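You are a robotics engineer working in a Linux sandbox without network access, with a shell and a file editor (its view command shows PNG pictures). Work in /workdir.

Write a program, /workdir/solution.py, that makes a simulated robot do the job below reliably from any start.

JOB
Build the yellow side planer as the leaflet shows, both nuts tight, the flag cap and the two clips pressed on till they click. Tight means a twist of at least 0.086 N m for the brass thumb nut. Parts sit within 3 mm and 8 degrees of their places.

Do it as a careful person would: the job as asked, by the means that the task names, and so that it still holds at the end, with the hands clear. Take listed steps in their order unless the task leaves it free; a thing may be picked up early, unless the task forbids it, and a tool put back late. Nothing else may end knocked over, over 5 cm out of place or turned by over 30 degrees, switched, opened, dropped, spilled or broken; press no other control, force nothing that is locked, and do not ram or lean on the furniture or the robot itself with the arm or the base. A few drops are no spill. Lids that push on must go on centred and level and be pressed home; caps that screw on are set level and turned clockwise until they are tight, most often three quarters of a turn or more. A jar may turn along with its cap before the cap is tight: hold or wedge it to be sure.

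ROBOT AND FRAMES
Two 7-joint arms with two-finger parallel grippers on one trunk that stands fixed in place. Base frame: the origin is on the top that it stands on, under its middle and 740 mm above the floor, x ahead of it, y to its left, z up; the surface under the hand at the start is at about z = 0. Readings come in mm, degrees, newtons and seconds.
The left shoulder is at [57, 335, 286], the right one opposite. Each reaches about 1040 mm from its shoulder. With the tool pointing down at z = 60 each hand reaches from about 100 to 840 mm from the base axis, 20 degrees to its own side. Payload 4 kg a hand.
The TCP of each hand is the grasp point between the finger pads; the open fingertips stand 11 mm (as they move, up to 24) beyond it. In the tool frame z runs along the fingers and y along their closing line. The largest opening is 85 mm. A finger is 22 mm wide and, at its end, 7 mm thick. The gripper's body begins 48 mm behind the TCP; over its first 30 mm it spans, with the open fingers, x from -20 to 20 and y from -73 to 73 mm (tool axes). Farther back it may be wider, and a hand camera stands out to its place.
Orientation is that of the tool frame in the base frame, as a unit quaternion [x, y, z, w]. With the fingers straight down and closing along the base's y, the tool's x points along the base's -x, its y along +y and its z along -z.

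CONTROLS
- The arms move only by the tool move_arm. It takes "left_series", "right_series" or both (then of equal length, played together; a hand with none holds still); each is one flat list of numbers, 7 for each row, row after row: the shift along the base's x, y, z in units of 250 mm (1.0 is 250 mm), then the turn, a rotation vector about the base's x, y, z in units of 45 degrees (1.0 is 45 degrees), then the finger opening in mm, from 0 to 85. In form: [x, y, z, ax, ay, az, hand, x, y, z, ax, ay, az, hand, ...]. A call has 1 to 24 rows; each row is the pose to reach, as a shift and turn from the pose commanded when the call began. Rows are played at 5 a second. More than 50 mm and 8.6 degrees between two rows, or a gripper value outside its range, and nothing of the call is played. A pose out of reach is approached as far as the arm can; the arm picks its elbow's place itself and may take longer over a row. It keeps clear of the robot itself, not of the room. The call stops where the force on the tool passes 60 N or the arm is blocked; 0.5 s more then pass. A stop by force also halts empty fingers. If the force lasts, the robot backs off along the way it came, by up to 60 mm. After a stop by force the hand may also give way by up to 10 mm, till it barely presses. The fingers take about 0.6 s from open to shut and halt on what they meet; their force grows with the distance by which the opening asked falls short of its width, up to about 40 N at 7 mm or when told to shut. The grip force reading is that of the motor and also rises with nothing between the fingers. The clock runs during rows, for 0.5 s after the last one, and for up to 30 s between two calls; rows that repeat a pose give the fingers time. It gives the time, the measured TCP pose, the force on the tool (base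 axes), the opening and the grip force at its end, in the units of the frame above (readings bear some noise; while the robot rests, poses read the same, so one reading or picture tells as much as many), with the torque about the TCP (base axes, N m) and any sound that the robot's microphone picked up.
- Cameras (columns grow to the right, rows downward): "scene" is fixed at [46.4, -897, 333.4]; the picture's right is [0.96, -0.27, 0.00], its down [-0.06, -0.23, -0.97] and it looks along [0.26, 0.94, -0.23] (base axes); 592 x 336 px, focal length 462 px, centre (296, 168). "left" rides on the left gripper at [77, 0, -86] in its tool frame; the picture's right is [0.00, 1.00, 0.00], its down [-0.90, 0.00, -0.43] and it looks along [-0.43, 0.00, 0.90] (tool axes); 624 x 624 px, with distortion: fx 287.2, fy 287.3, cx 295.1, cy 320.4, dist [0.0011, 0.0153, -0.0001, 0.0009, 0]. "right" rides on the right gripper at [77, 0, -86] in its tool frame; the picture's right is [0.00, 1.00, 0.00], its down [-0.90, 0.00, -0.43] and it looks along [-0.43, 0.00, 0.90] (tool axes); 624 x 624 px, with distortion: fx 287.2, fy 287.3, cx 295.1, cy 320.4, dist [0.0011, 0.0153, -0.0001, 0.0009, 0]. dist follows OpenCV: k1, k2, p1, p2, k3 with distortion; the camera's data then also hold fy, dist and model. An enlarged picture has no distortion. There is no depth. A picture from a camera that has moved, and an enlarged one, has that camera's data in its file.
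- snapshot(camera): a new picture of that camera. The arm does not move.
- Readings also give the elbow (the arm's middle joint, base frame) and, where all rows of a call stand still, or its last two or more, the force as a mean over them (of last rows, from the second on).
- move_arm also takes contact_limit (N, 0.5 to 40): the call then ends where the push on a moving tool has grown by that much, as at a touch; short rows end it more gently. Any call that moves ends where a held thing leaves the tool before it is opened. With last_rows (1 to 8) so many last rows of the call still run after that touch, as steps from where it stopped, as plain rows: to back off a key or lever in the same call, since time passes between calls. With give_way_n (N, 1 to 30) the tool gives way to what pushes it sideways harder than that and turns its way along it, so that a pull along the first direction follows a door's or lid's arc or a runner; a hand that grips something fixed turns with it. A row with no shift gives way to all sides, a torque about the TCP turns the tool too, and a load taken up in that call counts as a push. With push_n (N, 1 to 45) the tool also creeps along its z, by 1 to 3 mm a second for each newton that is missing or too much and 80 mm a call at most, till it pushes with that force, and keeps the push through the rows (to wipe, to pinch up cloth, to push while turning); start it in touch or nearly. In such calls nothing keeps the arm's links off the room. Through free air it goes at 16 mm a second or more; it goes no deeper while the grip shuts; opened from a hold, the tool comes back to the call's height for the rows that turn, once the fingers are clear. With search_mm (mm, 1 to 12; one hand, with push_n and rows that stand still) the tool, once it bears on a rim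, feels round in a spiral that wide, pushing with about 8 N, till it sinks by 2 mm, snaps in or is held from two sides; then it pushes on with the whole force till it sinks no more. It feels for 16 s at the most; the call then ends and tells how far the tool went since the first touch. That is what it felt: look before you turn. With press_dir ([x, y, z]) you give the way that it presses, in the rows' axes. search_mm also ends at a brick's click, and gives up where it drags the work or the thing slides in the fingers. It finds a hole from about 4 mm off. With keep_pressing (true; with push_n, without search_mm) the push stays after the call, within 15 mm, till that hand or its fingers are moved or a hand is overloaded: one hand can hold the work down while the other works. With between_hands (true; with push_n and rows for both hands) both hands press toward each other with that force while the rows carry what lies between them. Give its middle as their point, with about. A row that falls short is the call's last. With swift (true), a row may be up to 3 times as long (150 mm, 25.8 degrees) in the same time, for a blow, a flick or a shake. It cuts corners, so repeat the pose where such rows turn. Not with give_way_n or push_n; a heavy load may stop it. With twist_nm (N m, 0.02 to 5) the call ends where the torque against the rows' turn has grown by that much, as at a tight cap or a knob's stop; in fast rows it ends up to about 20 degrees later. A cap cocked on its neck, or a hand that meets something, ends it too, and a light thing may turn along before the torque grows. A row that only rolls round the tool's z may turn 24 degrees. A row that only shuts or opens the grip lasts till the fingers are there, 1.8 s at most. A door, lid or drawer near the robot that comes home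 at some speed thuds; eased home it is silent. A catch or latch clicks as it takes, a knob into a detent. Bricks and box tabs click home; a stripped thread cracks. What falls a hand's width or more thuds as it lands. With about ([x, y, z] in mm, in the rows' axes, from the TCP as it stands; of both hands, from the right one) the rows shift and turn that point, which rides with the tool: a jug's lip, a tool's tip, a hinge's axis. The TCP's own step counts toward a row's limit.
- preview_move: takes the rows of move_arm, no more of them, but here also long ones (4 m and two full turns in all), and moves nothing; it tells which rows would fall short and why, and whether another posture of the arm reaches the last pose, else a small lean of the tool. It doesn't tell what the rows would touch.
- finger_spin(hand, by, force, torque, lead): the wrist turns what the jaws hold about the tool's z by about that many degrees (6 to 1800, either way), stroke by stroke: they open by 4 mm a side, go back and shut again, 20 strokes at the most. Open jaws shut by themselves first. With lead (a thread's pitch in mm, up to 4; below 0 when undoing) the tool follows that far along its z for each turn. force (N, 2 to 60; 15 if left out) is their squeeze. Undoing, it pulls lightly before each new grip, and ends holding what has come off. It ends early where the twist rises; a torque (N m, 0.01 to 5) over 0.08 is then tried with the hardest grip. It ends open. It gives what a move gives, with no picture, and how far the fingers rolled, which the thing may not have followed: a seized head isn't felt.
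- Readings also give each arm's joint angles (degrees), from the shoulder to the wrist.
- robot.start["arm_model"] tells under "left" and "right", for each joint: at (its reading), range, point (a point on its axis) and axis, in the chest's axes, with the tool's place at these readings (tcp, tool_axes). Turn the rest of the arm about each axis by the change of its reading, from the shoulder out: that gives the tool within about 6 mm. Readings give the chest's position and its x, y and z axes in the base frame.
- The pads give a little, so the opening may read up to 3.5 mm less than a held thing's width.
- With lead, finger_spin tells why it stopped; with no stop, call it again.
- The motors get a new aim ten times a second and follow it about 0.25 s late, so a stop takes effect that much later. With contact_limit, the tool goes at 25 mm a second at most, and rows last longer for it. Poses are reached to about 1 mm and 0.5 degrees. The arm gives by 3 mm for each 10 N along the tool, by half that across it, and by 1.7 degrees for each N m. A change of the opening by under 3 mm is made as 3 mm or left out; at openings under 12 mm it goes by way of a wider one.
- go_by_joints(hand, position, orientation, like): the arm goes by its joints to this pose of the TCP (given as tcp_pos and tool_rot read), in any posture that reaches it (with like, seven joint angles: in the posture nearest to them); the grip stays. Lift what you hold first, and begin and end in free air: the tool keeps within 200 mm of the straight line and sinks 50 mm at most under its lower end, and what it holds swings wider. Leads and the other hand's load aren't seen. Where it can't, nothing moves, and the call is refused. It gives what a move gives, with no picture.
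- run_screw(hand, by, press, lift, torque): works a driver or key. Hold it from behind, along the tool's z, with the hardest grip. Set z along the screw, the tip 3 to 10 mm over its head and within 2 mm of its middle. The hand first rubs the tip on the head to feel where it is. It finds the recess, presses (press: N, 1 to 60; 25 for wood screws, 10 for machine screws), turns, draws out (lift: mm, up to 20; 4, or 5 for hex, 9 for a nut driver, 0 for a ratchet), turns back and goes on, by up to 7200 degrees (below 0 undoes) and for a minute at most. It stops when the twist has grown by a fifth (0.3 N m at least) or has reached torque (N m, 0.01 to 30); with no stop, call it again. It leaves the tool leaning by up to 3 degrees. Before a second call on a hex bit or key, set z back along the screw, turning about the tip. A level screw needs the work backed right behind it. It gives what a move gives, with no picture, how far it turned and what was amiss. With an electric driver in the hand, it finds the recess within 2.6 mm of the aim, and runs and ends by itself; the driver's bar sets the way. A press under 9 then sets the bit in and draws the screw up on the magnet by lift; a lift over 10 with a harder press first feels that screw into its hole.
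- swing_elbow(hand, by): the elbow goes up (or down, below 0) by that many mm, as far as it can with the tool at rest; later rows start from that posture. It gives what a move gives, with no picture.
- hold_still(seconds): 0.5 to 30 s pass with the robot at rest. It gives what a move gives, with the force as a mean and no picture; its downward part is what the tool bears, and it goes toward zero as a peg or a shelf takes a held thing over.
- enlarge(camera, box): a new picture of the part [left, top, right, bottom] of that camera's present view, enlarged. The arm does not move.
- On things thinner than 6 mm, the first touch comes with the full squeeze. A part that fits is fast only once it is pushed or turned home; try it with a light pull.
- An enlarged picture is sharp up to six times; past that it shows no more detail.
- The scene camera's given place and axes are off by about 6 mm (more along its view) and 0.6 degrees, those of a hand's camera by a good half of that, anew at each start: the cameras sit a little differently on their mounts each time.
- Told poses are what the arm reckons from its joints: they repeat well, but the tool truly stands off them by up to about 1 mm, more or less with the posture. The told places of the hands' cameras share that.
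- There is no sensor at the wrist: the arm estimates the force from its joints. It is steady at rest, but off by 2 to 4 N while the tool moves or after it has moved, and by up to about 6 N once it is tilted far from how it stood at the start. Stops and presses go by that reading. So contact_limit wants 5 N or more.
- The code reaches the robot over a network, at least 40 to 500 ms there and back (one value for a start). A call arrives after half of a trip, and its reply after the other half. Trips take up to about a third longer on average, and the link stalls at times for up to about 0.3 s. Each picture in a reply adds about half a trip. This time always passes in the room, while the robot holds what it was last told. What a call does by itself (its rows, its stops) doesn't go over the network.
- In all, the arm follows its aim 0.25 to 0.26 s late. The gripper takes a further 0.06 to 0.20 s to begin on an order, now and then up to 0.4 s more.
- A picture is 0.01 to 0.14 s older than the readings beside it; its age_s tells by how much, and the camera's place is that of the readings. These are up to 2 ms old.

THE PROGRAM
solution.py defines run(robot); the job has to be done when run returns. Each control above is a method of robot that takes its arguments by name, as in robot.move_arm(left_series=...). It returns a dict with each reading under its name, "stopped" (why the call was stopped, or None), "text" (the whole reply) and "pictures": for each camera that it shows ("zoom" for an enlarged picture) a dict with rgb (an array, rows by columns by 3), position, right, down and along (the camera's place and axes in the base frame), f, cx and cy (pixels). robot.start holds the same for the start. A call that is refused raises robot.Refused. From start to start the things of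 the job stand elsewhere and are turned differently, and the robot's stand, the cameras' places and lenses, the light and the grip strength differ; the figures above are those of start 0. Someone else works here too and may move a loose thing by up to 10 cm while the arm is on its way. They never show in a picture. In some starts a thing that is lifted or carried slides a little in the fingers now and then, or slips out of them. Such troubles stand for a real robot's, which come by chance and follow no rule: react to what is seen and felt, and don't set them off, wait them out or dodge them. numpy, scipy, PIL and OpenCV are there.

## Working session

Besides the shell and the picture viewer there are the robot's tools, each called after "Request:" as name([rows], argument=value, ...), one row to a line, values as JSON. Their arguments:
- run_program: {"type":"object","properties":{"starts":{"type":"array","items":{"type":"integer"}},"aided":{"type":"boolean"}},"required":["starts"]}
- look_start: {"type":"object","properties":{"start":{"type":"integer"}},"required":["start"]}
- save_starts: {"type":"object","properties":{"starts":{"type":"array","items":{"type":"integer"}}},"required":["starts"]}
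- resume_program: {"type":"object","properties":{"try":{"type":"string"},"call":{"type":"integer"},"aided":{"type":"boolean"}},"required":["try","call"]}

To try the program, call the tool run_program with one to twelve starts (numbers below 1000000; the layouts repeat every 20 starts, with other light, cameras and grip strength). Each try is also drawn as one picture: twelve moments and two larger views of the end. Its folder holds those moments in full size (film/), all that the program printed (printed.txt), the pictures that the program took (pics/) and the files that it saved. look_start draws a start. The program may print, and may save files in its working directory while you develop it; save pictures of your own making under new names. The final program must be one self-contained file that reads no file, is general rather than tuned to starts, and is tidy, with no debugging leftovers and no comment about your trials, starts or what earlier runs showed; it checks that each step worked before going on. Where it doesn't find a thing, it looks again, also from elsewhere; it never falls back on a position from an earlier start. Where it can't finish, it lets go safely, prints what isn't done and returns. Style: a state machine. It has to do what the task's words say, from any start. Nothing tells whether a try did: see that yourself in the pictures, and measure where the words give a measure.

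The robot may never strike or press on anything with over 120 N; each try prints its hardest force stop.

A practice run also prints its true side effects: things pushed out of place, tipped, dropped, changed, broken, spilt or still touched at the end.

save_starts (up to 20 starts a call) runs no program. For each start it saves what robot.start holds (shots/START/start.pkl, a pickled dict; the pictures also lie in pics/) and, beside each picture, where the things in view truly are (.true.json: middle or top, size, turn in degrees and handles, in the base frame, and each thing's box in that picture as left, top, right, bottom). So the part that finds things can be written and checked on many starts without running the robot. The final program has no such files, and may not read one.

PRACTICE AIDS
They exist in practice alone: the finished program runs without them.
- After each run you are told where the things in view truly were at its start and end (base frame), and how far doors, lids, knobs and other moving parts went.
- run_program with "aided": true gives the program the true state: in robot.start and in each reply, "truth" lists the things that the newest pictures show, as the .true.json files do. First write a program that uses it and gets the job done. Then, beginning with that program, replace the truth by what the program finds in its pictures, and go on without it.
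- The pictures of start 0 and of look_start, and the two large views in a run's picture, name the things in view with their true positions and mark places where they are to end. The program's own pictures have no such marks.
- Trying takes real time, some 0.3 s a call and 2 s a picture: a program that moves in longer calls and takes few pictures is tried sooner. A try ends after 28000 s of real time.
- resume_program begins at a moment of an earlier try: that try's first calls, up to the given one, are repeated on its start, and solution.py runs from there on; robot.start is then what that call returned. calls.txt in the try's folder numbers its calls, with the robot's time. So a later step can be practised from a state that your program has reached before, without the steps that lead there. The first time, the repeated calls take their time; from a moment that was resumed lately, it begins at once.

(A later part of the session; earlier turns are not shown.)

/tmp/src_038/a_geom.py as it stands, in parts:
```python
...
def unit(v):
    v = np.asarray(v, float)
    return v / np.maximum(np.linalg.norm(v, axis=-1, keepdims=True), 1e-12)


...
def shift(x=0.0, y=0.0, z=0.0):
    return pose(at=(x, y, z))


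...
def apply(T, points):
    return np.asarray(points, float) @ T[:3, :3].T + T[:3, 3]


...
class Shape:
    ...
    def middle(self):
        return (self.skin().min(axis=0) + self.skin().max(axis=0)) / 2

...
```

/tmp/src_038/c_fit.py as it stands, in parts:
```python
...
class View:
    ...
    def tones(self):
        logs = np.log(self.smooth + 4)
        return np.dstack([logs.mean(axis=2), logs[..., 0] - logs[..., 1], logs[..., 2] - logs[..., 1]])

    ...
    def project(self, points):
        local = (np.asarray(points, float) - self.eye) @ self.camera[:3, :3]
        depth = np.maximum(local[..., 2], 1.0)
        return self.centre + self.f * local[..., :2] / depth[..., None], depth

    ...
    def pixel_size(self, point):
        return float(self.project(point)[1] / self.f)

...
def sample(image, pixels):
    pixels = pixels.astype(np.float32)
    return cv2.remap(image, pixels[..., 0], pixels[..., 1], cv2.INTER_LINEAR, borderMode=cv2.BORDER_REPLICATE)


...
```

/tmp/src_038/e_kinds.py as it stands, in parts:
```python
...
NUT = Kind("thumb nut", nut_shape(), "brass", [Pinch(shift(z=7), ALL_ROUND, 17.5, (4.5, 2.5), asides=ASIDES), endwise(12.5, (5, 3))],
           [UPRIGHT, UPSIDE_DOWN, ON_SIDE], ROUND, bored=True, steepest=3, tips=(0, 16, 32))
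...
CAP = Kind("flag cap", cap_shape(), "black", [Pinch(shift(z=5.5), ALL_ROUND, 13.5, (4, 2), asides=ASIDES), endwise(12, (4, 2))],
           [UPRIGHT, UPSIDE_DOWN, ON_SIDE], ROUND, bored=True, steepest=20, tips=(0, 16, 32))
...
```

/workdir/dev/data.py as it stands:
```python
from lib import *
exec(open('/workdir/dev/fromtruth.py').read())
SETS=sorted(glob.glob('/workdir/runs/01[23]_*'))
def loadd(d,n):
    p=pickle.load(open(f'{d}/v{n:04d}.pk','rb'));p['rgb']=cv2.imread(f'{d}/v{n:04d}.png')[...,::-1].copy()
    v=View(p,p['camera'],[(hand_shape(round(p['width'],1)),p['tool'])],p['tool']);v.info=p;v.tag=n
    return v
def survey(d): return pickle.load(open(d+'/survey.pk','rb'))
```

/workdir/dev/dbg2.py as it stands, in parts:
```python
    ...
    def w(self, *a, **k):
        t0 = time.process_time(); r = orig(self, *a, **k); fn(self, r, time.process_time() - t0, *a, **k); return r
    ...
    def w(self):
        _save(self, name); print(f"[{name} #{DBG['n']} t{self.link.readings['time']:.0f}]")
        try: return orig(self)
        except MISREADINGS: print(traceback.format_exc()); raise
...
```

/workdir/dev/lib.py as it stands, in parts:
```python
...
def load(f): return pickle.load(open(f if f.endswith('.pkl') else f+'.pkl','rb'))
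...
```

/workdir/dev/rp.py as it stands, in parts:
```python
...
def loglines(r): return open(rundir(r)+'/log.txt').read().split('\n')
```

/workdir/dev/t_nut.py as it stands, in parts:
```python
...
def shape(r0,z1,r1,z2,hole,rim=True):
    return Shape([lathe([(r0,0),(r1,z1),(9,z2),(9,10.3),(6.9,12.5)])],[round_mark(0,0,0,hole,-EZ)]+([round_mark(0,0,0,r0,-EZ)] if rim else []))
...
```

```bash
cd /workdir && grep -n "RAKE right" runs/038_start157/log.txt | head -2; awk '/RAKE right/{c++} c>=1 && c<=3' runs/038_start157/log.txt | cut -c1-230 | head -50; echo ------; awk '/RAKE left/{c++} c>=1' runs/038_start172/log.txt | cut -c1-230 | head -70
```

```text
722:== RAKE right c7.1 lean 50 by [-23.3  86.9] 14s
731:== RAKE right c7.0 lean 50 by [-23.3  86.9] 13s
== RAKE right c7.1 lean 50 by [-23.3  86.9] 14s
[APPROACH #533 t1346]
  #534 t1378 move_a3 l  p[288.7 -58.7 216.4] F[-0.2 -2.  -1.7] M[0.2, -0.04, -0.25] w21.6 g0.0  
  #535 t1382 go_by_ l  p[342.1 431.6 525.5] F[-0.7 -1.7 -1. ] M[0.32, -0.19, -0.16] w21.6 g0.0 dq[ 3.6 -0.1  2.7 -0.3  0.7  0.3 -0.8] 
  #536 t1391 go_by_ r  p[ 136.3 -265.4  216.8] F[ 4.3  1.4 -2.3] M[-0.22, 0.52, -0.16] w24.8 g0.0 dq[-0.9  0.4 -1.7 -0.1  0.2  0.4 -1.1] 
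  #537 t1392 move_a6 r  p[ 136.  -265.8   82.1] F[ 2.   2.1 -1.3] M[-0.37, 0.16, 0.2] w54.7 g0.0  
   confirm#538 red clip[ 128.4 -268.9    7.5] up[-1.  0. -0.] s0.90 f0.94 v1.00 w2.29 d[-0.1  1.  -0.   0.1 -0.2  0. ]
[CHOOSE #538 t1392]
== red clip[ 128.4 -268.9    7.5] up[-1.  0. -0.] r c7.6 lean 45/45 w42/47 g3.0 VIA [417.9 135.4  25.9] up[-1.  0.  0.]  18s
== RAKE right c7.0 lean 50 by [-23.3  86.9] 13s
[APPROACH #538 t1392]
  #539 t1423 move_a2 r  p[ 136.3 -264.8   82.4] F[ 1.9  1.8 -1. ] M[-0.23, 0.08, 0.04] w54.7 g0.0  
   confirm#540 red clip[ 128.5 -269.     7.4] up[-1. -0. -0.] s0.90 f0.94 v1.00 w2.29 d[ 0.1 -0.1 -0.   0.1 -0.1  0. ]
[CHOOSE #540 t1423]
== red clip[ 128.5 -269.     7.4] up[-1. -0. -0.] r c7.7 lean 45/45 w42/47 g3.0 VIA [417.9 135.4  25.9] up[-1.  0.  0.]  19s
== RAKE right c7.0 lean 50 by [-23.3  86.9] 12s
[APPROACH #540 t1423]
  #541 t1454 move_a2 r  p[ 136.3 -264.9   82.5] F[ 1.9  1.7 -1. ] M[-0.22, 0.1, 0.04] w54.7 g0.0  
   confirm#542 red clip[ 128.5 -269.1    7.4] up[-1. -0. -0.] s0.90 f0.94 v1.00 w2.29 d[-0.  -0.1 -0.   0.1 -0.1  0. ]
[CHOOSE #542 t1454]
== red clip[ 128.5 -269.1    7.4] up[-1. -0. -0.] r c7.7 lean 45/45 w42/47 g3.0 VIA [417.9 135.4  25.9] up[-1.  0.  0.]  18s
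------
== RAKE left c10.0 lean 40 by [ -0. -90.] 4s
[APPROACH #146 t392]
  #147 t424 move_a3 r  p[254.3 -30.4 217.4] F[ 0.3 -0.2 -1. ] M[0.03, 0.25, -0.07] w23.2 g0.0  
  #148 t429 go_by_ r  p[ 254.2 -559.3  525.9] F[1.4 0.1 0.5] M[0.14, 0.35, 0.15] w23.2 g0.1 dq[ 0.8 -0.1  0.9 -0.3 -0.1  0.2  0.2] 
  #149 t438 go_by_ l  p[151.6 288.7 216.5] F[-0.4  1.4  0.3] M[-0.28, -0.29, -0.01] w23.2 g0.0 dq[-1.3  0.3 -1.9 -0.1  0.3  0.3 -0.8] 
  #150 t440 move_a6 l  p[151.2 288.   85.9] F[ 0.3  1.5 -1.7] M[-0.26, 0.01, 0.0] w20.3 g0.1  
   confirm#151 slug[144.2 290.9   9. ] up[0. 0. 1.] s0.87 f0.95 v1.00 w2.21 d[-0.7  0.8  0.  -0.  -0.   0.2]
[CHOOSE #151 t440]
== slug[144.2 290.9   9. ] up[0. 0. 1.] l c5.2 lean 45/45 w15/23 g1.0 VIA [400.3 -85.2  18. ] up[0. 0. 1.]  44s
== RAKE left c9.7 lean 40 by [ -0. -90.] 5s
[APPROACH #151 t440]
  #152 t472 move_a2 l  p[151.2 289.3  86.3] F[ 0.4  1.1 -1.5] M[-0.21, -0.16, -0.04] w23.2 g0.0  
   confirm#153 slug[144.3 291.2   9. ] up[0. 0. 1.] s0.88 f0.95 v1.00 w2.22 d[0.1 0.3 0.  0.  0.  0. ]
[CHOOSE #153 t472]
== slug[144.3 291.2   9. ] up[0. 0. 1.] l c5.2 lean 45/45 w15/23 g1.0 VIA [400.3 -85.2  18. ] up[0. 0. 1.]  44s
== RAKE left c9.8 lean 40 by [ -0. -90.] 5s
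[APPROACH #153 t472]
  #154 t503 move_a2 l  p[151.2 289.3  86.3] F[ 0.2  1.1 -1.4] M[-0.18, -0.19, -0.04] w23.2 g0.1  
   confirm#155 slug[144.3 291.2   9.1] up[0. 0. 1.] s0.86 f0.95 v1.00 w2.20 d[0.  0.  0.  0.  0.  0.1]
[CHOOSE #155 t503]
== slug[144.3 291.2   9.1] up[0. 0. 1.] l c5.2 lean 45/45 w15/23 g1.0 VIA [400.3 -85.2  18. ] up[0. 0. 1.]  45s
== RAKE left c9.8 lean 40 by [ -0. -90.] 4s
[APPROACH #155 t503]
  #156 t535 move_a2 l  p[151.2 289.3  86.3] F[ 0.1  1.2 -1.5] M[-0.2, -0.19, -0.03] w23.2 g0.1  
   confirm#157 slug[144.3 291.2   9.1] up[0. 0. 1.] s0.87 f0.95 v1.00 w2.21 d[-0.   0.   0.  -0.  -0.   0.2]
[CHOOSE #157 t535]
== slug[144.3 291.2   9.1] up[0. 0. 1.] l c5.2 lean 45/45 w15/23 g1.0 VIA [400.3 -85.2  18. ] up[0. 0. 1.]  43s
== RAKE left c9.8 lean 40 by [ -0. -90.] 4s
[APPROACH #157 t535]
  #158 t566 move_a2 l  p[151.2 289.3  86.3] F[ 0.   1.3 -1.5] M[-0.21, -0.22, 0.0] w23.2 g0.0  
   confirm#159 slug[144.3 291.2   9.1] up[0. 0. 1.] s0.87 f0.96 v1.00 w2.21 d[ 0.  -0.   0.   0.   0.  -0.1]
[CHOOSE #159 t566]
== slug[144.3 291.2   9.1] up[0. 0. 1.] l c5.2 lean 45/45 w15/23 g1.0 VIA [400.3 -85.2  18. ] up[0. 0. 1.]  44s
== RAKE left c9.8 lean 40 by [ -0. -90.] 4s
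[APPROACH #159 t566]
  #160 t598 move_a2 l  p[151.2 289.3  86.3] F[-0.2  1.3 -1.4] M[-0.22, -0.25, -0.03] w23.2 g0.0  
   confirm#161 slug[144.3 291.2   9.1] up[0. 0. 1.] s0.87 f0.95 v1.00 w2.21 d[-0.   0.   0.  -0.  -0.   0.1]
[CHOOSE #161 t598]
== slug[144.3 291.2   9.1] up[0. 0. 1.] l c5.2 lean 45/45 w15/27 g0.6   12s
[APPROACH #161 t598]
  #162 t611 move_a3 l  p[155.8 289.7  88.8] F[-1.9  2.3 -0.8] M[-0.42, -0.34, 0.07] w27.2 g0.0  
   confirm#163 slug[144.5 290.9   9.1] up[0. 0. 1.] s0.80 f0.90 v1.00 w2.08 d[ 0.2 -0.3 -0.  -0.  -0.1 -0.1]
[CHOOSE #163 t611]
== slug[144.5 290.9   9.1] up[0. 0. 1.] l c6.3 lean 45/45 w15/23 g1.0   12s
[APPROACH #163 t611]
  #164 t625 move_a2 l  p[153.7 289.6  87. ] F[0.8 1.4 0.9] M[-0.33, -0.17, 0.04] w23.2 g0.0  
   confirm#165 slug[144.4 291.    9.1] up[ 0. -0.  1.] s0.82 f0.92 v1.00 w2.12 d[-0.1  0.1 -0.  -0.  -0.1  0.1]
[GRASP #165 t625]
  #166 t627 move_a1 l  p[153.1 290.1  76.9] F[-0.7  3.4 -0.7] M[-0.45, -0.16, 0.27] w23.2 g0.1  
  #167 t630 move_a9 l {'contact_limit': 10.0} p[154.2 290.   31.7] F[-0.2  3.3 -0.5] M[-0.49, -0.19, 0.32] w23.2 g0.1  
   feel#167 free d[ 0.7 -0.4 -0.5 -0.1  0.1 -0.1] F[-0.2  3.3 -0.5]
  #168 t631 move_a1 l  p[153.4 290.2  31.5] F[-0.2  2.2 -0.4] M[-0.31, -0.26, 0.21] w0.0 g28.1  
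  #169 t632 move_a1 l  p[153.3 290.2  32. ] F[-0.1  1.3  0.8] M[-0.21, -0.29, 0.06] w22.9 g0.1  
GRASP: the fingers did not shut on the slug
[RECOVER #169 t632]
[SURVEY #169 t632]
  #170 t634 move_a5 l  p[153.7 290.8 217.1] F[-1.2  1.7  0.4] M[-0.4, -0.24, -0.05] w22.9 g0.1  
  #171 t638 go_by_ l  p[285.2 150.2 395.5] F[-1.6  2.4 -0.3] M[-0.31, -0.32, -0.1] w22.9 g0.1 dq[-0.6 -0.  -0.7 -0.1  0.1  0.1 -0. ] 
  #172 t639 move_a2 l  p[285.3 150.  395.4] F[-1.8  2.4 -0.1] M[-0.29, -0.37, -0.07] w85.1 g0.1  
   base#173 d[-0.7 -0.4  0.4 -0.  -0.  -0.3] s0.95/0.95 n632
   id#175 cover[404.5 204.   33.3] up[ 0. -0.  1.] s0.91 f0.99 v1.00 w2.13 0.7s
   id#176 thumb nut[329.4 -23.2  37.1] up[-1.   0.   0.3] s0.47 f0.42 v1.00 w1.02 UNSURE 1.0s
   id#177 tow arm[ 406.3 -176.1   47.4] up[-0.  0.  1.] s0.88 f0.62 v1.00 w1.79 2.1s
   id#178 slug[141.1 386.4   9. ] up[ 0. -0.  1.] s0.73 f0.57 v1.00 w1.70 1.4s
  #179 t655 go_by_ l  p[342.3 431.3 525. ] F[ 0.8  0.7 -1.6] M[0.04, -0.21, 0.04] w85.1 g0.0 dq[ 3.8  0.   2.7 -0.2  0.8  0.3 -0.8] 
  #180 t664 go_by_ r  p[ 285.1 -279.6  396.2] F[ 0.7 -1.1  1.3] M[0.13, 0.22, 0.14] w23.2 g0.1 dq[-1.3  0.3 -0.8 -0.4 -0.4  0.3  0.9] 
  #181 t665 move_a2 r  p[ 285.2 -280.1  396. ] F[ 1.2 -1.   0.9] M[0.06, 0.32, 0.1] w85.1 g0.1  
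   id#183 thumb nut[ 103.9 -171.3    6.3] up[ 0. -0.  1.] s0.73 f0.65 v1.00 w1.67 0.5s
   surveyed; missing {} clutter 1
[CHOOSE #183 t665]
```

```bash
cd /workdir && cat dev/m.py; python3 dev/m.py 400 4 038_start176:337r,342r,337,342; grep -n "thumb nut" runs/038_start176/log.txt | cut -c1-170 | head -20; grep -n "def nut_shape" -A8 src/b_parts.py
```

```text
import sys,glob,cv2,numpy as np
# dev/m.py size cols run:n,n,n run:n ...   (overlay if there is one, else the plain view); r suffix = raw
size,cols=int(sys.argv[1]),int(sys.argv[2]);ims=[]
for a in sys.argv[3:]:
    r,ns=a.split(':');d=glob.glob(f'/workdir/runs/{r}')[0]
    for n in ns.split(','):
        raw=n.endswith('r');n=int(n.rstrip('r'));o=[] if raw else sorted(glob.glob(f'{d}/o{n:04d}_*'))
        im=cv2.imread(o[0] if o else f'{d}/v{n:04d}.png')
        if not o: im=(255*(im/255.)**.6).astype('u1')
        im=cv2.resize(im,(size,size),interpolation=cv2.INTER_AREA);cv2.putText(im,f'{d.split("start")[-1]}:{n}',(4,size-6),0,.5,(255,255,255),1);ims.append(im)
while len(ims)%cols: ims.append(ims[0]*0)
cv2.imwrite('/workdir/v/m.jpg',np.vstack([np.hstack(ims[k:k+cols]) for k in range(0,len(ims),cols)]),[1,88])
22:   id#21 thumb nut[393.2 -84.5  24.3] up[-0. -0.  1.] s0.82 f0.85 v1.00 w2.01 0.5s
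23:   id#22 thumb nut[ 328.2 -119.8   35.3] up[-1.  -0.  -0.2] s0.45 f0.38 v1.00 w0.93 UNSURE 0.8s
24:   id#23 thumb nut[374.1 200.2  40.3] up[-1.   0.   0.1] s0.19 f0.12 v1.00 w0.34 UNSURE 0.7s
25:   id#24 thumb nut[ 229.1 -119.6   35.9] up[-1.  0. -0.] s0.57 f0.39 v1.00 w1.09 UNSURE 0.9s
40:   id#40 thumb nut[ 252.5 -395.6   24.3] up[-0.  0.  1.] s0.82 f0.80 v1.00 w1.94 0.5s
326:== thumb nut[393.2 -84.5  24.3] up[-0. -0.  1.] r c0.3 lean 0/0 w18/30 g0.2   2s
331:   confirm#235 thumb nut[393.1 -84.9  24.3] up[0. 0. 1.] s0.85 f0.92 v1.00 w2.18 d[-0.1 -0.4  0.  -0.  -0.  -0.4]
386:   seat#281 thumb nut d[ 0.   0.2  1.4 -0.1  0.2 -0. ] s0.86/0.86 n126
388:== thumb nut[ 252.5 -395.6   24.3] up[-0.  0.  1.] r c0.8 lean 10/10 w18/30 g0.2 VIA [385.3 100.2  18. ] up[0. 0. 1.]  1s
393:   confirm#285 thumb nut[ 252.6 -396.3   24.3] up[-0.  0.  1.] s0.82 f0.85 v1.00 w2.06 d[ 0.1 -0.7  0.  -0.   0.   0.4]
412:== thumb nut[385.3 100.2  24.2] up[0. 0. 1.] l c0.3 lean 0/0 w18/30 g0.2   1s
418:   confirm#302 thumb nut[384.4  99.9  24.2] up[-0.  0.  1.] s0.84 f0.90 v1.00 w2.15 d[-0.9 -0.3 -0.   0.   0.   0.1]
436:   id#315 thumb nut[409.6 -89.7  24.3] up[-0. -0. -1.] s0.75 f0.85 v1.00 w1.91 0.5s
445:== thumb nut[409.6 -89.7  24.3] up[-0. -0. -1.] r c4.5 lean 30/44 w18/30 g0.9 VIA [382.3 105.4  29.5] up[-1.   0.  -0.3]  2s
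450:   confirm#326 thumb nut[410.9 -90.8  24.3] up[-0.  0.  1.] s0.78 f0.84 v1.00 w1.95 d[   1.3   -1.1  -12.5  -78.2 -162.     0. ]
452:== thumb nut[410.9 -90.8  24.3] up[-0.  0.  1.] l c0.6 lean 0/0 w18/30 g0.2   2s
459:   confirm#332 thumb nut[409.7 -90.5  24.4] up[-0.  0. -1.] s0.81 f0.89 v1.00 w2.02 d[ -1.3   0.3  12.6  23.  178.5   0.1]
461:== thumb nut[409.7 -90.5  24.4] up[-0.  0. -1.] r c4.6 lean 30/44 w18/30 g0.9 VIA [380.1  97.2  29.5] up[-1.   0.  -0.3]  3s
467:   confirm#337 thumb nut[410.6 -90.2  24.3] up[-0. -0.  1.] s0.75 f0.76 v1.00 w1.82 d[   0.9    0.2  -12.6  -16.  -179.2   -0. ]
469:== thumb nut[410.6 -90.2  24.3] up[-0. -0.  1.] l c0.6 lean 0/0 w18/30 g0.2   2s
72:def nut_shape():
73-    return Shape([lathe([(8.5, 0), (9.0, 0.6), (9.0, 10.3), (6.9, 12.5)])], [round_mark(0, 0, 0, 2.8, -EZ), round_mark(0, 0, 0, 8.6, -EZ)])
74-
75-
76-def cap_shape():
77-    return Shape([lathe([(6.7, 0), (7.0, 0.3), (7.0, 7.9), (5.5, 10.7), (3.5, 11.5), (1.5, 12.0)])],
78-                 [round_mark(0, 0, 10.7, 5.5), round_mark(0, 0, 0, 3.2, -EZ)])
79-
80-
```

View /workdir/v/m.jpg

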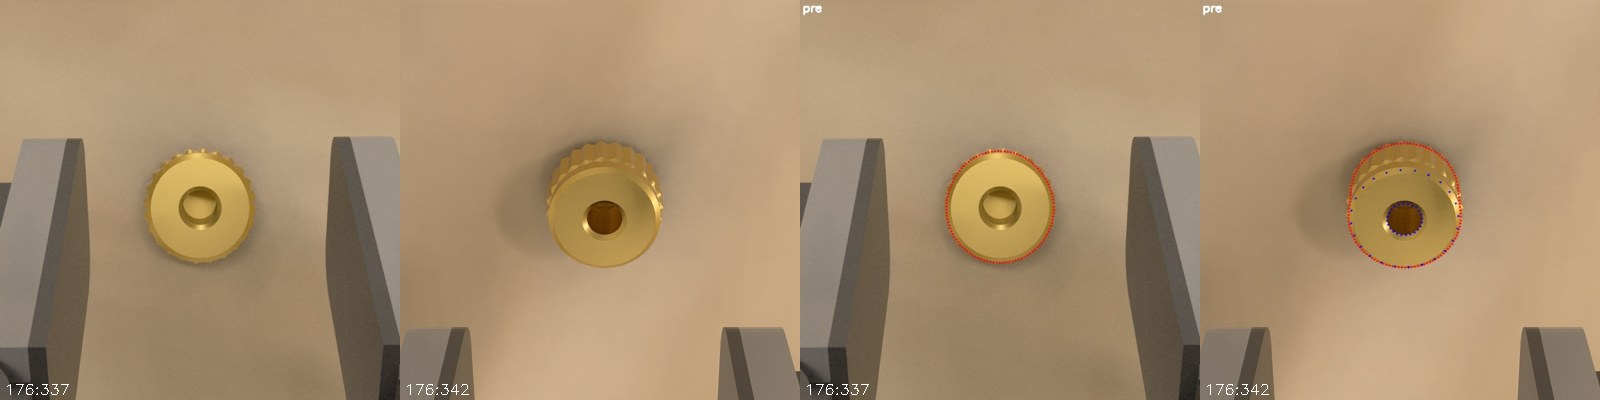

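```bash
cd /workdir && cat dev/t_bore.py; grep -h "confirm#.* \(thumb nut\|flag cap\)" runs/03[0-8]*/log.txt | awk '{print $2,$3}' | sed 's/\[.*//' | sort | uniq -c; grep "\(confirm\|id\)#.* \(thumb nut\|flag cap\).*up\[[- 0.]* -1\.\]" runs/0[23]*/log.txt | grep -v UNSURE | cut -c6-130 | head -60
```

```text
from rp import *
np.set_printoptions(precision=2,suppress=True)
out=collections.defaultdict(list); odd=[]
for d in sorted(glob.glob('/workdir/runs/02[0-8]_*')):
    r=d.split('/')[-1]
    if not os.path.exists(d+'/log.txt'): continue
    for l in loglines(r):
        m=re.match(r'\s+(confirm|id)#(\d+) (thumb nut|flag cap)\[(.*?)\] up\[(.*?)\] s([\d.]+).*w([\d.]+)',l)
        if not m or float(m[7])<1.6: continue
        n=int(m[2]); kind=NUT if 'nut' in m[3] else CAP; mid=np.array(m[4].split(),float); up=np.array(m[5].split(),float)
        if not os.path.exists(f'{d}/v{n:04d}.pk'): continue
        if up[2]<.95: odd.append((r,n,m[1],kind.name,up[2],m[6])); continue
        v=loadd(d,n); T=shift(*mid)@shift(*-kind.shape.middle); z=2*kind.shape.middle[2]
        a,b=(sample(v.tones[...,0].copy(),v.project(apply(T,ring(0,0,z,q)))[0][None]).mean() for q in (1.2,4.7))
        out[kind.name,m[1]].append(b-a)
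for k,x in out.items(): print(k,len(x),np.percentile(x,[0,5,50,95,100]))
for o in odd: print(o)
job=job_at('028_start94',373,'APPROACH')
T=shift(385.2,-67.56,27.17)@pose(swing(EZ,unit(np.array([.11,.74,-.67]))))@shift(0,0,-6.25)
for n in (365,367,373,375,380,382,389):
    v=loadd(job.dir,n); a,b=(sample(v.tones[...,0].copy(),v.project(apply(T,ring(0,0,0,q)))[0][None]).mean() for q in (1.2,4.7)); print(n,round(b-a,2),end='; ')
     50 flag cap
    104 thumb nut
021_start50/log.txt:   id#261 thumb nut[ 392.  -186.3   32.3] up[ 0.  0. -1.] s0.52 f0.80 v1.00 w1.62 0.5s
021_start51/log.txt:   id#28 thumb nut[ 394.3 -186.9   32.3] up[ 0.  0. -1.] s0.50 f0.79 v1.00 w1.59 0.7s
021_start55/log.txt:   id#21 thumb nut[ 391.8 -186.6   32.3] up[ 0.  0. -1.] s0.50 f0.78 v1.00 w1.58 0.6s
025_start69/log.txt:   id#22 thumb nut[ 392.9 -187.    32.3] up[ 0. -0. -1.] s0.51 f0.76 v1.00 w1.55 0.7s
025_start71/log.txt:   id#21 thumb nut[ 392.2 -186.2   32.3] up[ 0.  0. -1.] s0.53 f0.73 v1.00 w1.55 0.9s
028_start91/log.txt:   id#143 thumb nut[ 393.  -186.2   32.3] up[-0.  0. -1.] s0.50 f0.75 v1.00 w1.53 0.7s
028_start91/log.txt:   id#232 thumb nut[ 393.1 -186.2   32.3] up[ 0.  0. -1.] s0.52 f0.75 v1.00 w1.57 0.6s
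028_start91/log.txt:   id#304 thumb nut[ 392.8 -186.1   32.3] up[ 0.  0. -1.] s0.51 f0.80 v1.00 w1.61 0.7s
032_start115/log.txt:   confirm#233 thumb nut[ 466.2 -275.4   24.3] up[ 0.  0. -1.] s0.76 f0.80 v1.00 w1.95 d[ 1.2 -0.3  0.1 
038_start176/log.txt:   id#315 thumb nut[409.6 -89.7  24.3] up[-0. -0. -1.] s0.75 f0.85 v1.00 w1.91 0.5s
038_start176/log.txt:   confirm#332 thumb nut[409.7 -90.5  24.4] up[-0.  0. -1.] s0.81 f0.89 v1.00 w2.02 d[ -1.3   0.3  12.6 
038_start176/log.txt:   confirm#342 thumb nut[409.9 -90.5  24.4] up[ 0.  0. -1.] s0.82 f0.85 v1.00 w1.98 d[ -0.7  -0.2  12.5 
038_start176/log.txt:   confirm#352 thumb nut[409.6 -90.5  24.4] up[-0.  0. -1.] s0.81 f0.89 v1.00 w2.03 d[ -1.4   0.1  12.5 
038_start176/log.txt:   confirm#362 thumb nut[409.4 -89.9  24.4] up[-0.  0. -1.] s0.76 f0.88 v1.00 w1.98 d[ -1.4   0.4  12.6 
```

```bash
cd /workdir && cat > dev/t_bore2.py <<'E'
from rp import *
np.set_printoptions(precision=2,suppress=True)
rows=[]
for d in sorted(glob.glob('/workdir/runs/02[5-8]_*')+glob.glob('/workdir/runs/03*')):
    r=d.split('/')[-1]
    if not os.path.exists(d+'/log.txt'): continue
    for l in loglines(r):
        m=re.match(r'\s+(confirm|id)#(\d+) (thumb nut|flag cap)\[(.*?)\] up\[(.*?)\] s([\d.]+).*w([\d.]+)',l)
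        if not m or float(m[7])<1.65: continue
        n=int(m[2]); kind=NUT if 'nut' in m[3] else CAP; mid=np.array(m[4].split(),float); up=np.array(m[5].split(),float)
        if not os.path.exists(f'{d}/v{n:04d}.pk') or abs(up[2])<.95: continue
        v=loadd(d,n); T=shift(*mid)@shift(*-kind.shape.middle); z=2*kind.shape.middle[2]
        g=np.linspace(-10,10,81); P=np.stack([*np.meshgrid(g,g),np.full((81,81),z)],-1)
        px=v.project(apply(T,P))[0]
        rows.append(dict(r=r,n=n,how=m[1],kind=kind.name,up=up[2],tone=sample(v.tones[...,0].copy(),px),rgb=sample(v.picture['rgb'],px),px=v.pixel_size(mid),facing=unit(v.eye-mid)[2]))
pickle.dump(rows,open('/tmp/bore.pk','wb'))
print(len(rows))
E
python3 dev/t_bore2.py && python3 - <<'E'
import pickle,cv2,numpy as np
rows=pickle.load(open('/tmp/bore.pk','rb'))
out=[]
for kind in ('thumb nut','flag cap'):
  for how in ('confirm','id'):
    R=[r for r in rows if r['kind']==kind and r['how']==how]
    R=[r for r in R if r['up']<0 or r['r']=='038_start176' and r['n']>320][:8]+R[::max(1,len(R)//32)]
    ims=[(255*(r['rgb'][...,::-1]/255.)**.6).astype('u1') for r in R[:40]]
    ims+=[ims[0]*0]*(40-len(ims))
    out+=[np.hstack(ims[:20]),np.hstack(ims[20:])]
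cv2.imwrite('/workdir/v/m.jpg',np.vstack(out))
E
```

```text
447
```

View /workdir/v/m.jpg

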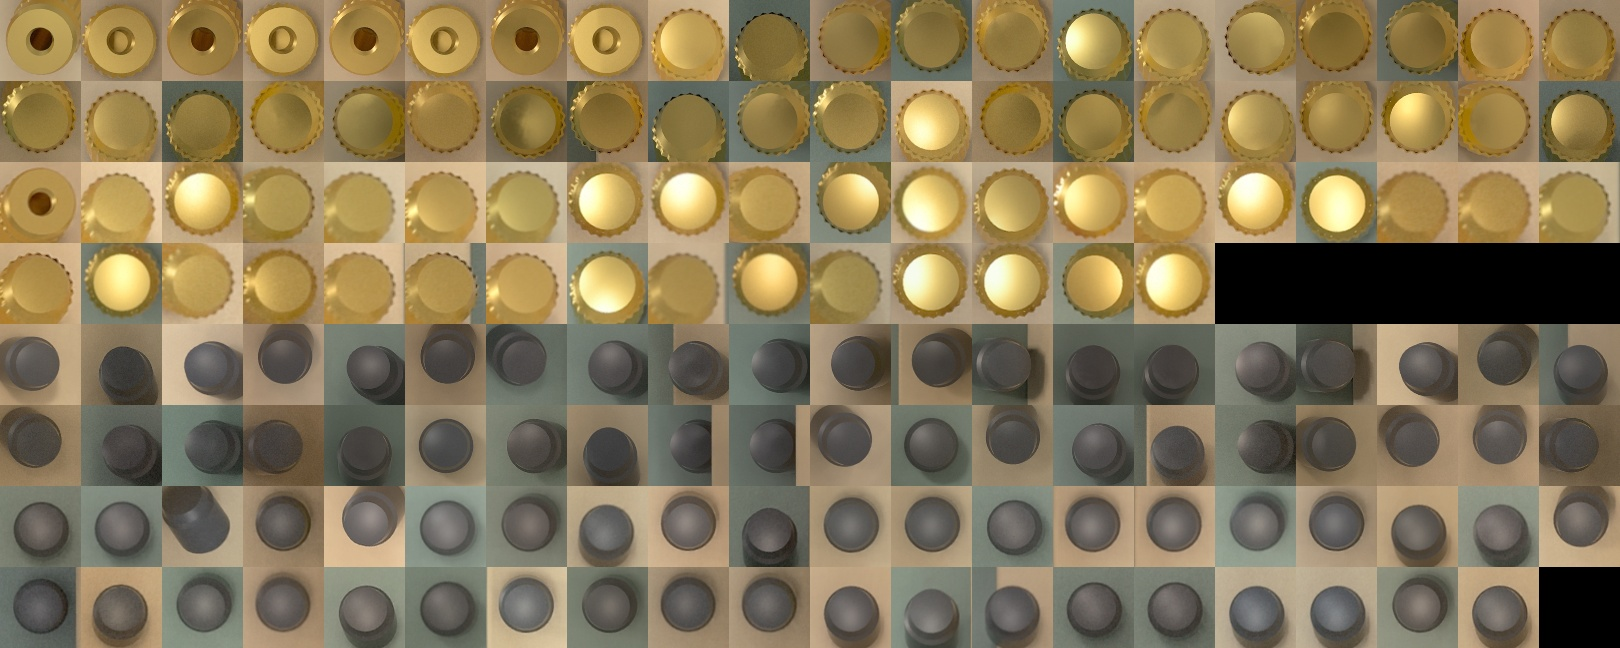

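```bash
cd /workdir && python3 - <<'E'
import pickle,cv2,numpy as np
np.set_printoptions(precision=3,suppress=True)
rows=pickle.load(open('/tmp/bore.pk','rb'))
g=np.linspace(-10,10,81); X,Y=np.meshgrid(g,g)
for R in (3.6,4.2):
  M=np.hypot(X,Y)<=R; x,y=X[M],Y[M]; A=np.c_[x*0+1,x,y,x*x,x*y,y*y]
  for r in rows:
    t=r['tone'][M]; r['rms']=np.std(t-A@np.linalg.lstsq(A,t,rcond=None)[0])
    r['open']=r['up']<0 or r['r']=='038_start176' and r['n']>320
  for kind in ('thumb nut','flag cap'):
    print(R,kind,'closed',np.percentile([r['rms'] for r in rows if r['kind']==kind and not r['open']],[0,50,90,98,100]),'open',np.sort([r['rms'] for r in rows if r['kind']==kind and r['open']]))
print([(r['r'],r['n'],r['kind'],round(r['rms'],3)) for r in rows if not r['open'] and r['rms']>.035])
E
grep -n "flag cap.*up\[[- 0.]* -\(1\.\|0\.[5-9]\)" runs/0[123]*/log.txt | cut -c1-170 | grep -v UNSURE | head; grep -l "flag cap" runs/0*/log.txt | wc -l
```

```text
3.6 thumb nut closed [0.004 0.012 0.02  0.03  0.059] open [0.246 0.339 0.354 0.354 0.356 0.357 0.357 0.358 0.362 0.365 0.458]
3.6 flag cap closed [0.012 0.028 0.039 0.05  0.062] open [0.023 0.027 0.027 0.064]
4.2 thumb nut closed [0.005 0.013 0.024 0.032 0.069] open [0.26  0.339 0.343 0.344 0.347 0.432 0.433 0.433 0.439 0.444 0.449]
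4.2 flag cap closed [0.016 0.036 0.048 0.064 0.076] open [0.029 0.034 0.035 0.073]
[('025_start62', 57, 'flag cap', np.float64(0.04)), ('025_start63', 52, 'flag cap', np.float64(0.035)), ('025_start71', 40, 'flag cap', np.float64(0.037)), ('025_start73', 27, 'flag cap', np.float64(0.043)), ('025_start73', 89, 'flag cap', np.float64(0.046)), ('025_start73', 195, 'flag cap', np.float64(0.044)), ('025_start73', 256, 'flag cap', np.float64(0.043)), ('025_start77', 27, 'flag cap', np.float64(0.042)), ('025_start78', 25, 'flag cap', np.float64(0.041)), ('027_start73', 319, 'flag cap', np.float64(0.045)), ('027_start73', 518, 'flag cap', np.float64(0.045)), ('028_start82', 594, 'flag cap', np.float64(0.041)), ('028_start83', 39, 'flag cap', np.float64(0.038)), ('028_start83', 358, 'flag cap', np.float64(0.045)), ('028_start86', 399, 'flag cap', np.float64(0.052)), ('028_start89', 430, 'flag cap', np.float64(0.05)), ('028_start91', 41, 'flag cap', np.float64(0.036)), ('028_start91', 519, 'flag cap', np.float64(0.074)), ('028_start92', 373, 'flag cap', np.float64(0.046)), ('028_start94', 269, 'flag cap', np.float64(0.036)), ('028_start95', 294, 'thumb nut', np.float64(0.043)), ('028_start96', 87, 'flag cap', np.float64(0.038)), ('028_start97', 27, 'flag cap', np.float64(0.042)), ('028_start97', 164, 'flag cap', np.float64(0.041)), ('031_start100', 29, 'flag cap', np.float64(0.037)), ('031_start100', 369, 'flag cap', np.float64(0.064)), ('031_start103', 39, 'flag cap', np.float64(0.038)), ('031_start103', 162, 'flag cap', np.float64(0.037)), ('031_start103', 393, 'flag cap', np.float64(0.047)), ('031_start104', 36, 'flag cap', np.float64(0.037)), ('031_start104', 75, 'flag cap', np.float64(0.038)), ('031_start107', 30, 'flag cap', np.float64(0.043)), ('031_start107', 349, 'flag cap',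 np.float64(0.043)), ('031_start108', 28, 'flag cap', np.float64(0.048)), ('031_start108', 361, 'flag cap', np.float64(0.036)), ('031_start110', 391, 'flag cap', np.float64(0.05)), ('031_start114', 440, 'flag cap', np.float64(0.053)), ('031_start116', 39, 'flag cap', np.float64(0.036)), ('031_start116', 412, 'flag cap', np.float64(0.039)), ('031_start119', 280, 'thumb nut', np.float64(0.037)), ('032_start115', 55, 'flag cap', np.float64(0.037)), ('032_start115', 119, 'thumb nut', np.float64(0.069)), ('033_start120', 472, 'flag cap', np.float64(0.044)), ('033_start125', 348, 'flag cap', np.float64(0.076)), ('033_start125', 350, 'flag cap', np.float64(0.057)), ('033_start126', 354, 'flag cap', np.float64(0.042)), ('033_start129', 441, 'flag cap', np.float64(0.058)), ('033_start131', 452, 'flag cap', np.float64(0.037)), ('033_start132', 440, 'flag cap', np.float64(0.059)), ('033_start133', 28, 'flag cap', np.float64(0.045)), ('033_start133', 381, 'flag cap', np.float64(0.038)), ('033_start136', 39, 'flag cap', np.float64(0.036)), ('033_start136', 162, 'flag cap', np.float64(0.035)), ('033_start137', 29, 'flag cap', np.float64(0.042)), ('033_start137', 114, 'flag cap', np.float64(0.042)), ('033_start137', 380, 'flag cap', np.float64(0.037)), ('038_start140', 35, 'flag cap', np.float64(0.044)), ('038_start140', 259, 'thumb nut', np.float64(0.036)), ('038_start140', 378, 'flag cap', np.float64(0.069)), ('038_start141', 386, 'flag cap', np.float64(0.035)), ('038_start144', 35, 'flag cap', np.float64(0.039)), ('038_start144', 59, 'flag cap', np.float64(0.036)), ('038_start144', 411, 'flag cap', np.float64(0.043)), ('038_start147', 30, 'flag cap', np.float64(0.046)), ('038_start147', 204, 'flag cap', np.float64(0.046)), ('038_start148', 27, 'flag cap', np.float64(0.042)), ('038_start149',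 33, 'flag cap', np.float64(0.037)), ('038_start149', 223, 'flag cap', np.float64(0.035)), ('038_start149', 407, 'flag cap', np.float64(0.037)), ('038_start149', 422, 'flag cap', np.float64(0.036)), ('038_start149', 482, 'flag cap', np.float64(0.063)), ('038_start152', 36, 'flag cap', np.float64(0.036)), ('038_start152', 401, 'flag cap', np.float64(0.05)), ('038_start156', 40, 'flag cap', np.float64(0.036)), ('038_start157', 27, 'flag cap', np.float64(0.042)), ('038_start157', 58, 'flag cap', np.float64(0.045)), ('038_start157', 82, 'flag cap', np.float64(0.042)), ('038_start157', 154, 'flag cap', np.float64(0.043)), ('038_start157', 221, 'flag cap', np.float64(0.046)), ('038_start157', 250, 'flag cap', np.float64(0.043)), ('038_start157', 512, 'flag cap', np.float64(0.049)), ('038_start172', 39, 'flag cap', np.float64(0.036)), ('038_start172', 542, 'flag cap', np.float64(0.052)), ('038_start176', 42, 'flag cap', np.float64(0.035)), ('038_start177', 28, 'flag cap', np.float64(0.043)), ('038_start177', 112, 'flag cap', np.float64(0.042)), ('038_start177', 379, 'flag cap', np.float64(0.041))]
runs/028_start89/log.txt:560:== flag cap[183.2  85.7   5.7] up[ 0.1 -0.1 -1. ] r c1.4 lean 4/10 w14/22 g0.2 VIA [450.1 249.8  30. ] up[-0.  0. -1.]  4s
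runs/028_start95/log.txt:587:== flag cap[437.5 188.7  23.7] up[ 0.  -0.1 -1. ] l c0.9 lean 6/0 w14/26 g0.2 VIA [435.3 189.6  30. ] up[-0.  0. -1.]  3s
86
```

```bash
cd /workdir && python3 - <<'E'
import pickle,cv2,numpy as np
np.set_printoptions(precision=2,suppress=True,linewidth=200)
rows=pickle.load(open('/tmp/bore.pk','rb'))
g=np.linspace(-10,10,81); X,Y=np.meshgrid(g,g); Rr=np.hypot(X,Y)
for r in rows:
    r['open']=r['kind']=='thumb nut' and (r['up']<0 or r['r']=='038_start176' and r['n']>320)
    prof=np.array([r['tone'][abs(Rr-q)<.2].mean() for q in (1.2,1.8,2.3,2.8,4.7)])
    r['a']=prof[-1]-prof[0]; r['b']=prof[-1]-prof[:-1].min()
    r['c']=np.percentile(r['tone'][abs(Rr-4.7)<.2],20)-np.percentile(r['tone'][Rr<3],15)
for k in 'abc':
  for kind in ('thumb nut','flag cap'):
    print(k,kind,'closed',np.percentile([r[k] for r in rows if r['kind']==kind and not r['open']],[0,50,90,98,100]),'open',np.sort([r[k] for r in rows if r['kind']==kind and r['open']]))
E
```

```text
a thumb nut closed [-0.4   0.01  0.04  0.07  0.12] open [0.08 0.08 0.09 0.09 0.09 1.28 1.37 1.45 1.47 1.57 1.98]
a flag cap closed [-0.48 -0.25  0.08  0.15  0.26] open []
b thumb nut closed [-0.15  0.01  0.04  0.07  0.12] open [0.84 0.85 0.85 0.86 0.88 1.28 1.38 1.45 1.51 1.61 2.12]
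b flag cap closed [-0.26 -0.16  0.08  0.15  0.27] open []
c thumb nut closed [-0.34 -0.06 -0.    0.02  0.07] open [0.9  0.9  1.01 1.02 1.03 1.23 1.34 1.46 1.48 1.67 2.29]
c flag cap closed [-0.35 -0.18 -0.01  0.04  0.06] open []
```

```bash
cd /workdir && for s in 152 156 177; do echo "=== $s"; grep -n "== \|\[RAKE\|^[A-Z_]*: " runs/038_start$s/log.txt | cut -c1-175 | grep -B2 -A3 "RAKE\|^[0-9]*:[A-Z_]*: "; done | head -120
```

```text
=== 152
103:== slug[168.  220.1  27. ] up[-0.  0.  1.] r c0.7 lean 10/10 w15/27 g0.0   8s
131:== slug[145.7 290.7   9. ] up[-0.  0.  1.] l c5.5 lean 45/45 w15/27 g1.0 VIA [400.1 -85.1  18. ] up[0. 0. 1.]  42s
132:== RAKE left c10.3 lean 40 by [ -0. -90.] 4s
139:[RAKE #104 t300]
161:== slug[146.8 206.2   9. ] up[ 0. -0.  1.] r c3.4 lean 20/20 w15/39 g0.6   3s
189:== long foam [285.7 179.8  26.9] up[ 0. -0.  1.] l c1.1 lean 0/0 w49/61 g0.0   1s
210:INSERT: the left arm was stopped: stopped in row 3 (left hand): the held thing left the tool; the commanded pose is now the measured one
228:== long foam [292.2 -74.4  34.8] up[-0.  0.  1.] l c1.5 lean 1/0 w49/54 g0.0   1s
236:== short foam[105.5 212.2   9. ] up[-0.  0.  1.] r c1.9 lean 20/20 w49/61 g0.0   4s
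279:== cover[405.3 204.5  33.2] up[ 0. -0.  1.] l c0.5 lean 0/0 w10/22 g0.0   0s
--
533:== flag cap[ 138.3 -214.6    6. ] up[ 0. -0.  1.] l c1.3 lean 10/10 w14/26 g0.2   2s
569:== red clip[ 216.5 -252.9   25.4] up[-1.  0. -0.] l c1.2 lean 8/10 w15/27 g0.2 VIA [400.4 145.8  25.9] up[-1.  0.  0.]  1s
581:GRASP: the fingers did not shut on the red clip
594:== red clip[ 214.2 -321.    25.7] up[-1.   0.1 -0. ] l c2.7 lean 19/20 w15/27 g0.2 VIA [410.9 143.   25.9] up[-1.  0.  0.]  1s
622:== red clip[400.4 124.9  25.9] up[-1.  0.  0.] l c3.4 lean 37/53 w15/27 g0.2   1s
663:== NO PLAN blue clip 18s
664:== RAKE right c7.3 lean 50 by [ -0. -90.] 3s
673:== NO PLAN blue clip 16s
674:== RAKE right c6.7 lean 40 by [ -0. -90.] 2s
678:[RAKE #496 t1392]
696:== blue clip[ 136.8 -448.9    7.5] up[-1.  0. -0.] r c4.1 lean 39/53 w15/33 g0.2   0s
=== 156
188:== short foam[137.5 125.1  16.7] up[-0.  -0.4  0.9] r c1.2 lean 3/20 w49/61 g0.0   2s
233:== cover[404.9 104.2  33.4] up[0. 0. 1.] l c0.5 lean 0/0 w10/22 g0.0   0s
278:RELEASE: the cover is caught above its seat; it is taken anew
280:== cover[ 281.4 -140.4   50.9] up[0. 0. 1.] l c0.7 lean 2/0 w10/22 g0.0   0s
322:RELEASE: the cover is caught above its seat; it is taken anew
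324:== cover[ 281.5 -140.3   49.6] up[ 0. -0.  1.] r c0.8 lean 2/0 w10/22 g0.0   0s
356:== tow arm[ 434.4 -148.5   47.3] up[-0. -0.  1.] r c0.3 lean 0/0 w12/24 g0.0   0s
385:== tail brack[ 304.1 -518.2   32.9] up[-0.  0.  1.] r c0.5 lean 0/0 w12/30 g0.0   0s
--
594:== flag cap[ 213.6 -199.3   24. ] up[ 0. -0.  1.] l c0.7 lean 0/0 w14/26 g0.2   1s
630:== red clip[ 148.7 -239.8    7.2] up[-1.  0. -0.] l c7.0 lean 9/10 w42/54 g4.0 VIA [386.1 120.5  25.9] up[-1.  0.  0.] skew 7s
631:== RAKE left c3.5 lean 20 by [-45.   77.9] 2s
638:== red clip[ 149.7 -239.8    7.1] up[-1.  0. -0.] l c7.4 lean 9/10 w42/54 g4.0 VIA [386.1 120.5  25.9] up[-1.  0.  0.] skew 7s
639:== RAKE left c3.7 lean 20 by [-45.   77.9] 2s
643:[RAKE #461 t1188]
660:== red clip[ 148.  -234.2    7.4] up[-1.  0. -0.] l c7.4 lean 9/10 w42/54 g4.0 VIA [386.1 120.5  25.9] up[-1.  0.  0.] skew 7s
661:== RAKE left c4.2 lean 10 by [-23.3  86.9] 2s
668:[RAKE #479 t1258]
684:== red clip[ 146.3 -207.6    7.6] up[-1.  0. -0.] l c3.6 lean 10/10 w42/54 g3.0 VIA [386.1 120.5  25.9] up[-1.  0.  0.]  3s
685:== RAKE left c2.0 lean 10 by [-23.3  86.9] 2s
692:[RAKE #496 t1323]
708:== red clip[ 141.8 -133.6    7.6] up[-1.  0. -0.] l c2.6 lean 2/0 w15/27 g2.0 VIA [396.5 117.7  25.9] up[-1.  0.  0.] skew 2s
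732:== red clip[386.1  99.6  25.9] up[-1.  0.  0.] l c3.4 lean 37/53 w15/27 g0.2   1s
742:== red clip[385.2  98.   24. ] up[-1. -0. -0.] l c0.4 lean 1/0 w15/27 g0.2 VIA [396.5 117.7  25.9] up[-1.  0.  0.]  1s
=== 177
95:== slug[251.2 299.1  27. ] up[0. 0. 1.] l c0.9 lean 10/10 w15/27 g0.0   4s
125:== slug[153.6 286.4   9. ] up[-0.  0.  1.] r c7.1 lean 27/20 w15/39 g2.0 VIA [ 400.4 -145.3   18. ] up[0. 0. 1.] skew 21s
126:== RAKE None 1s
139:GRASP: the fingers did not shut on the slug
159:== slug[137.2 311.9   9. ] up[0. 0. 1.] l c5.6 lean 45/45 w15/27 g0.6   25s
192:== long foam [280.  211.4  27. ] up[ 0. -0.  1.] l c1.4 lean 10/10 w49/61 g0.0   1s
220:== short foam[123.1 141.8   9. ] up[-0. -0.  1.] r c0.7 lean 0/0 w49/61 g0.4   1s
--
512:== flag cap[175.4 -15.7  24. ] up[0. 0. 1.] r c0.3 lean 0/0 w14/26 g0.2   1s
546:== red clip[ 128.3 -269.8    7.5] up[-1.  0. -0.] r c7.6 lean 46/45 w42/47 g3.0 VIA [418.5 135.2  25.9] up[-1.  0.  0.]  18s
547:== RAKE right c7.2 lean 50 by [-23.3  86.9] 13s
553:[RAKE #402 t1215]
571:== red clip[  93.4 -198.7    7.6] up[-1.  0. -0.] l c6.2 lean 32/60 w15/27 g0.2   11s
614:== blue clip[ 223.2 -353.3   25.5] up[-1.  0. -0.] l c1.3 lean 2/0 w15/27 g0.0 VIA [410.9 106.7  25.9] up[-1.  0.  0.]  1s
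639:== blue clip[400.5 124.8  25.9] up[-1.  0.  0.] l c3.7 lean 30/60 w15/27 g0.2   1s
```

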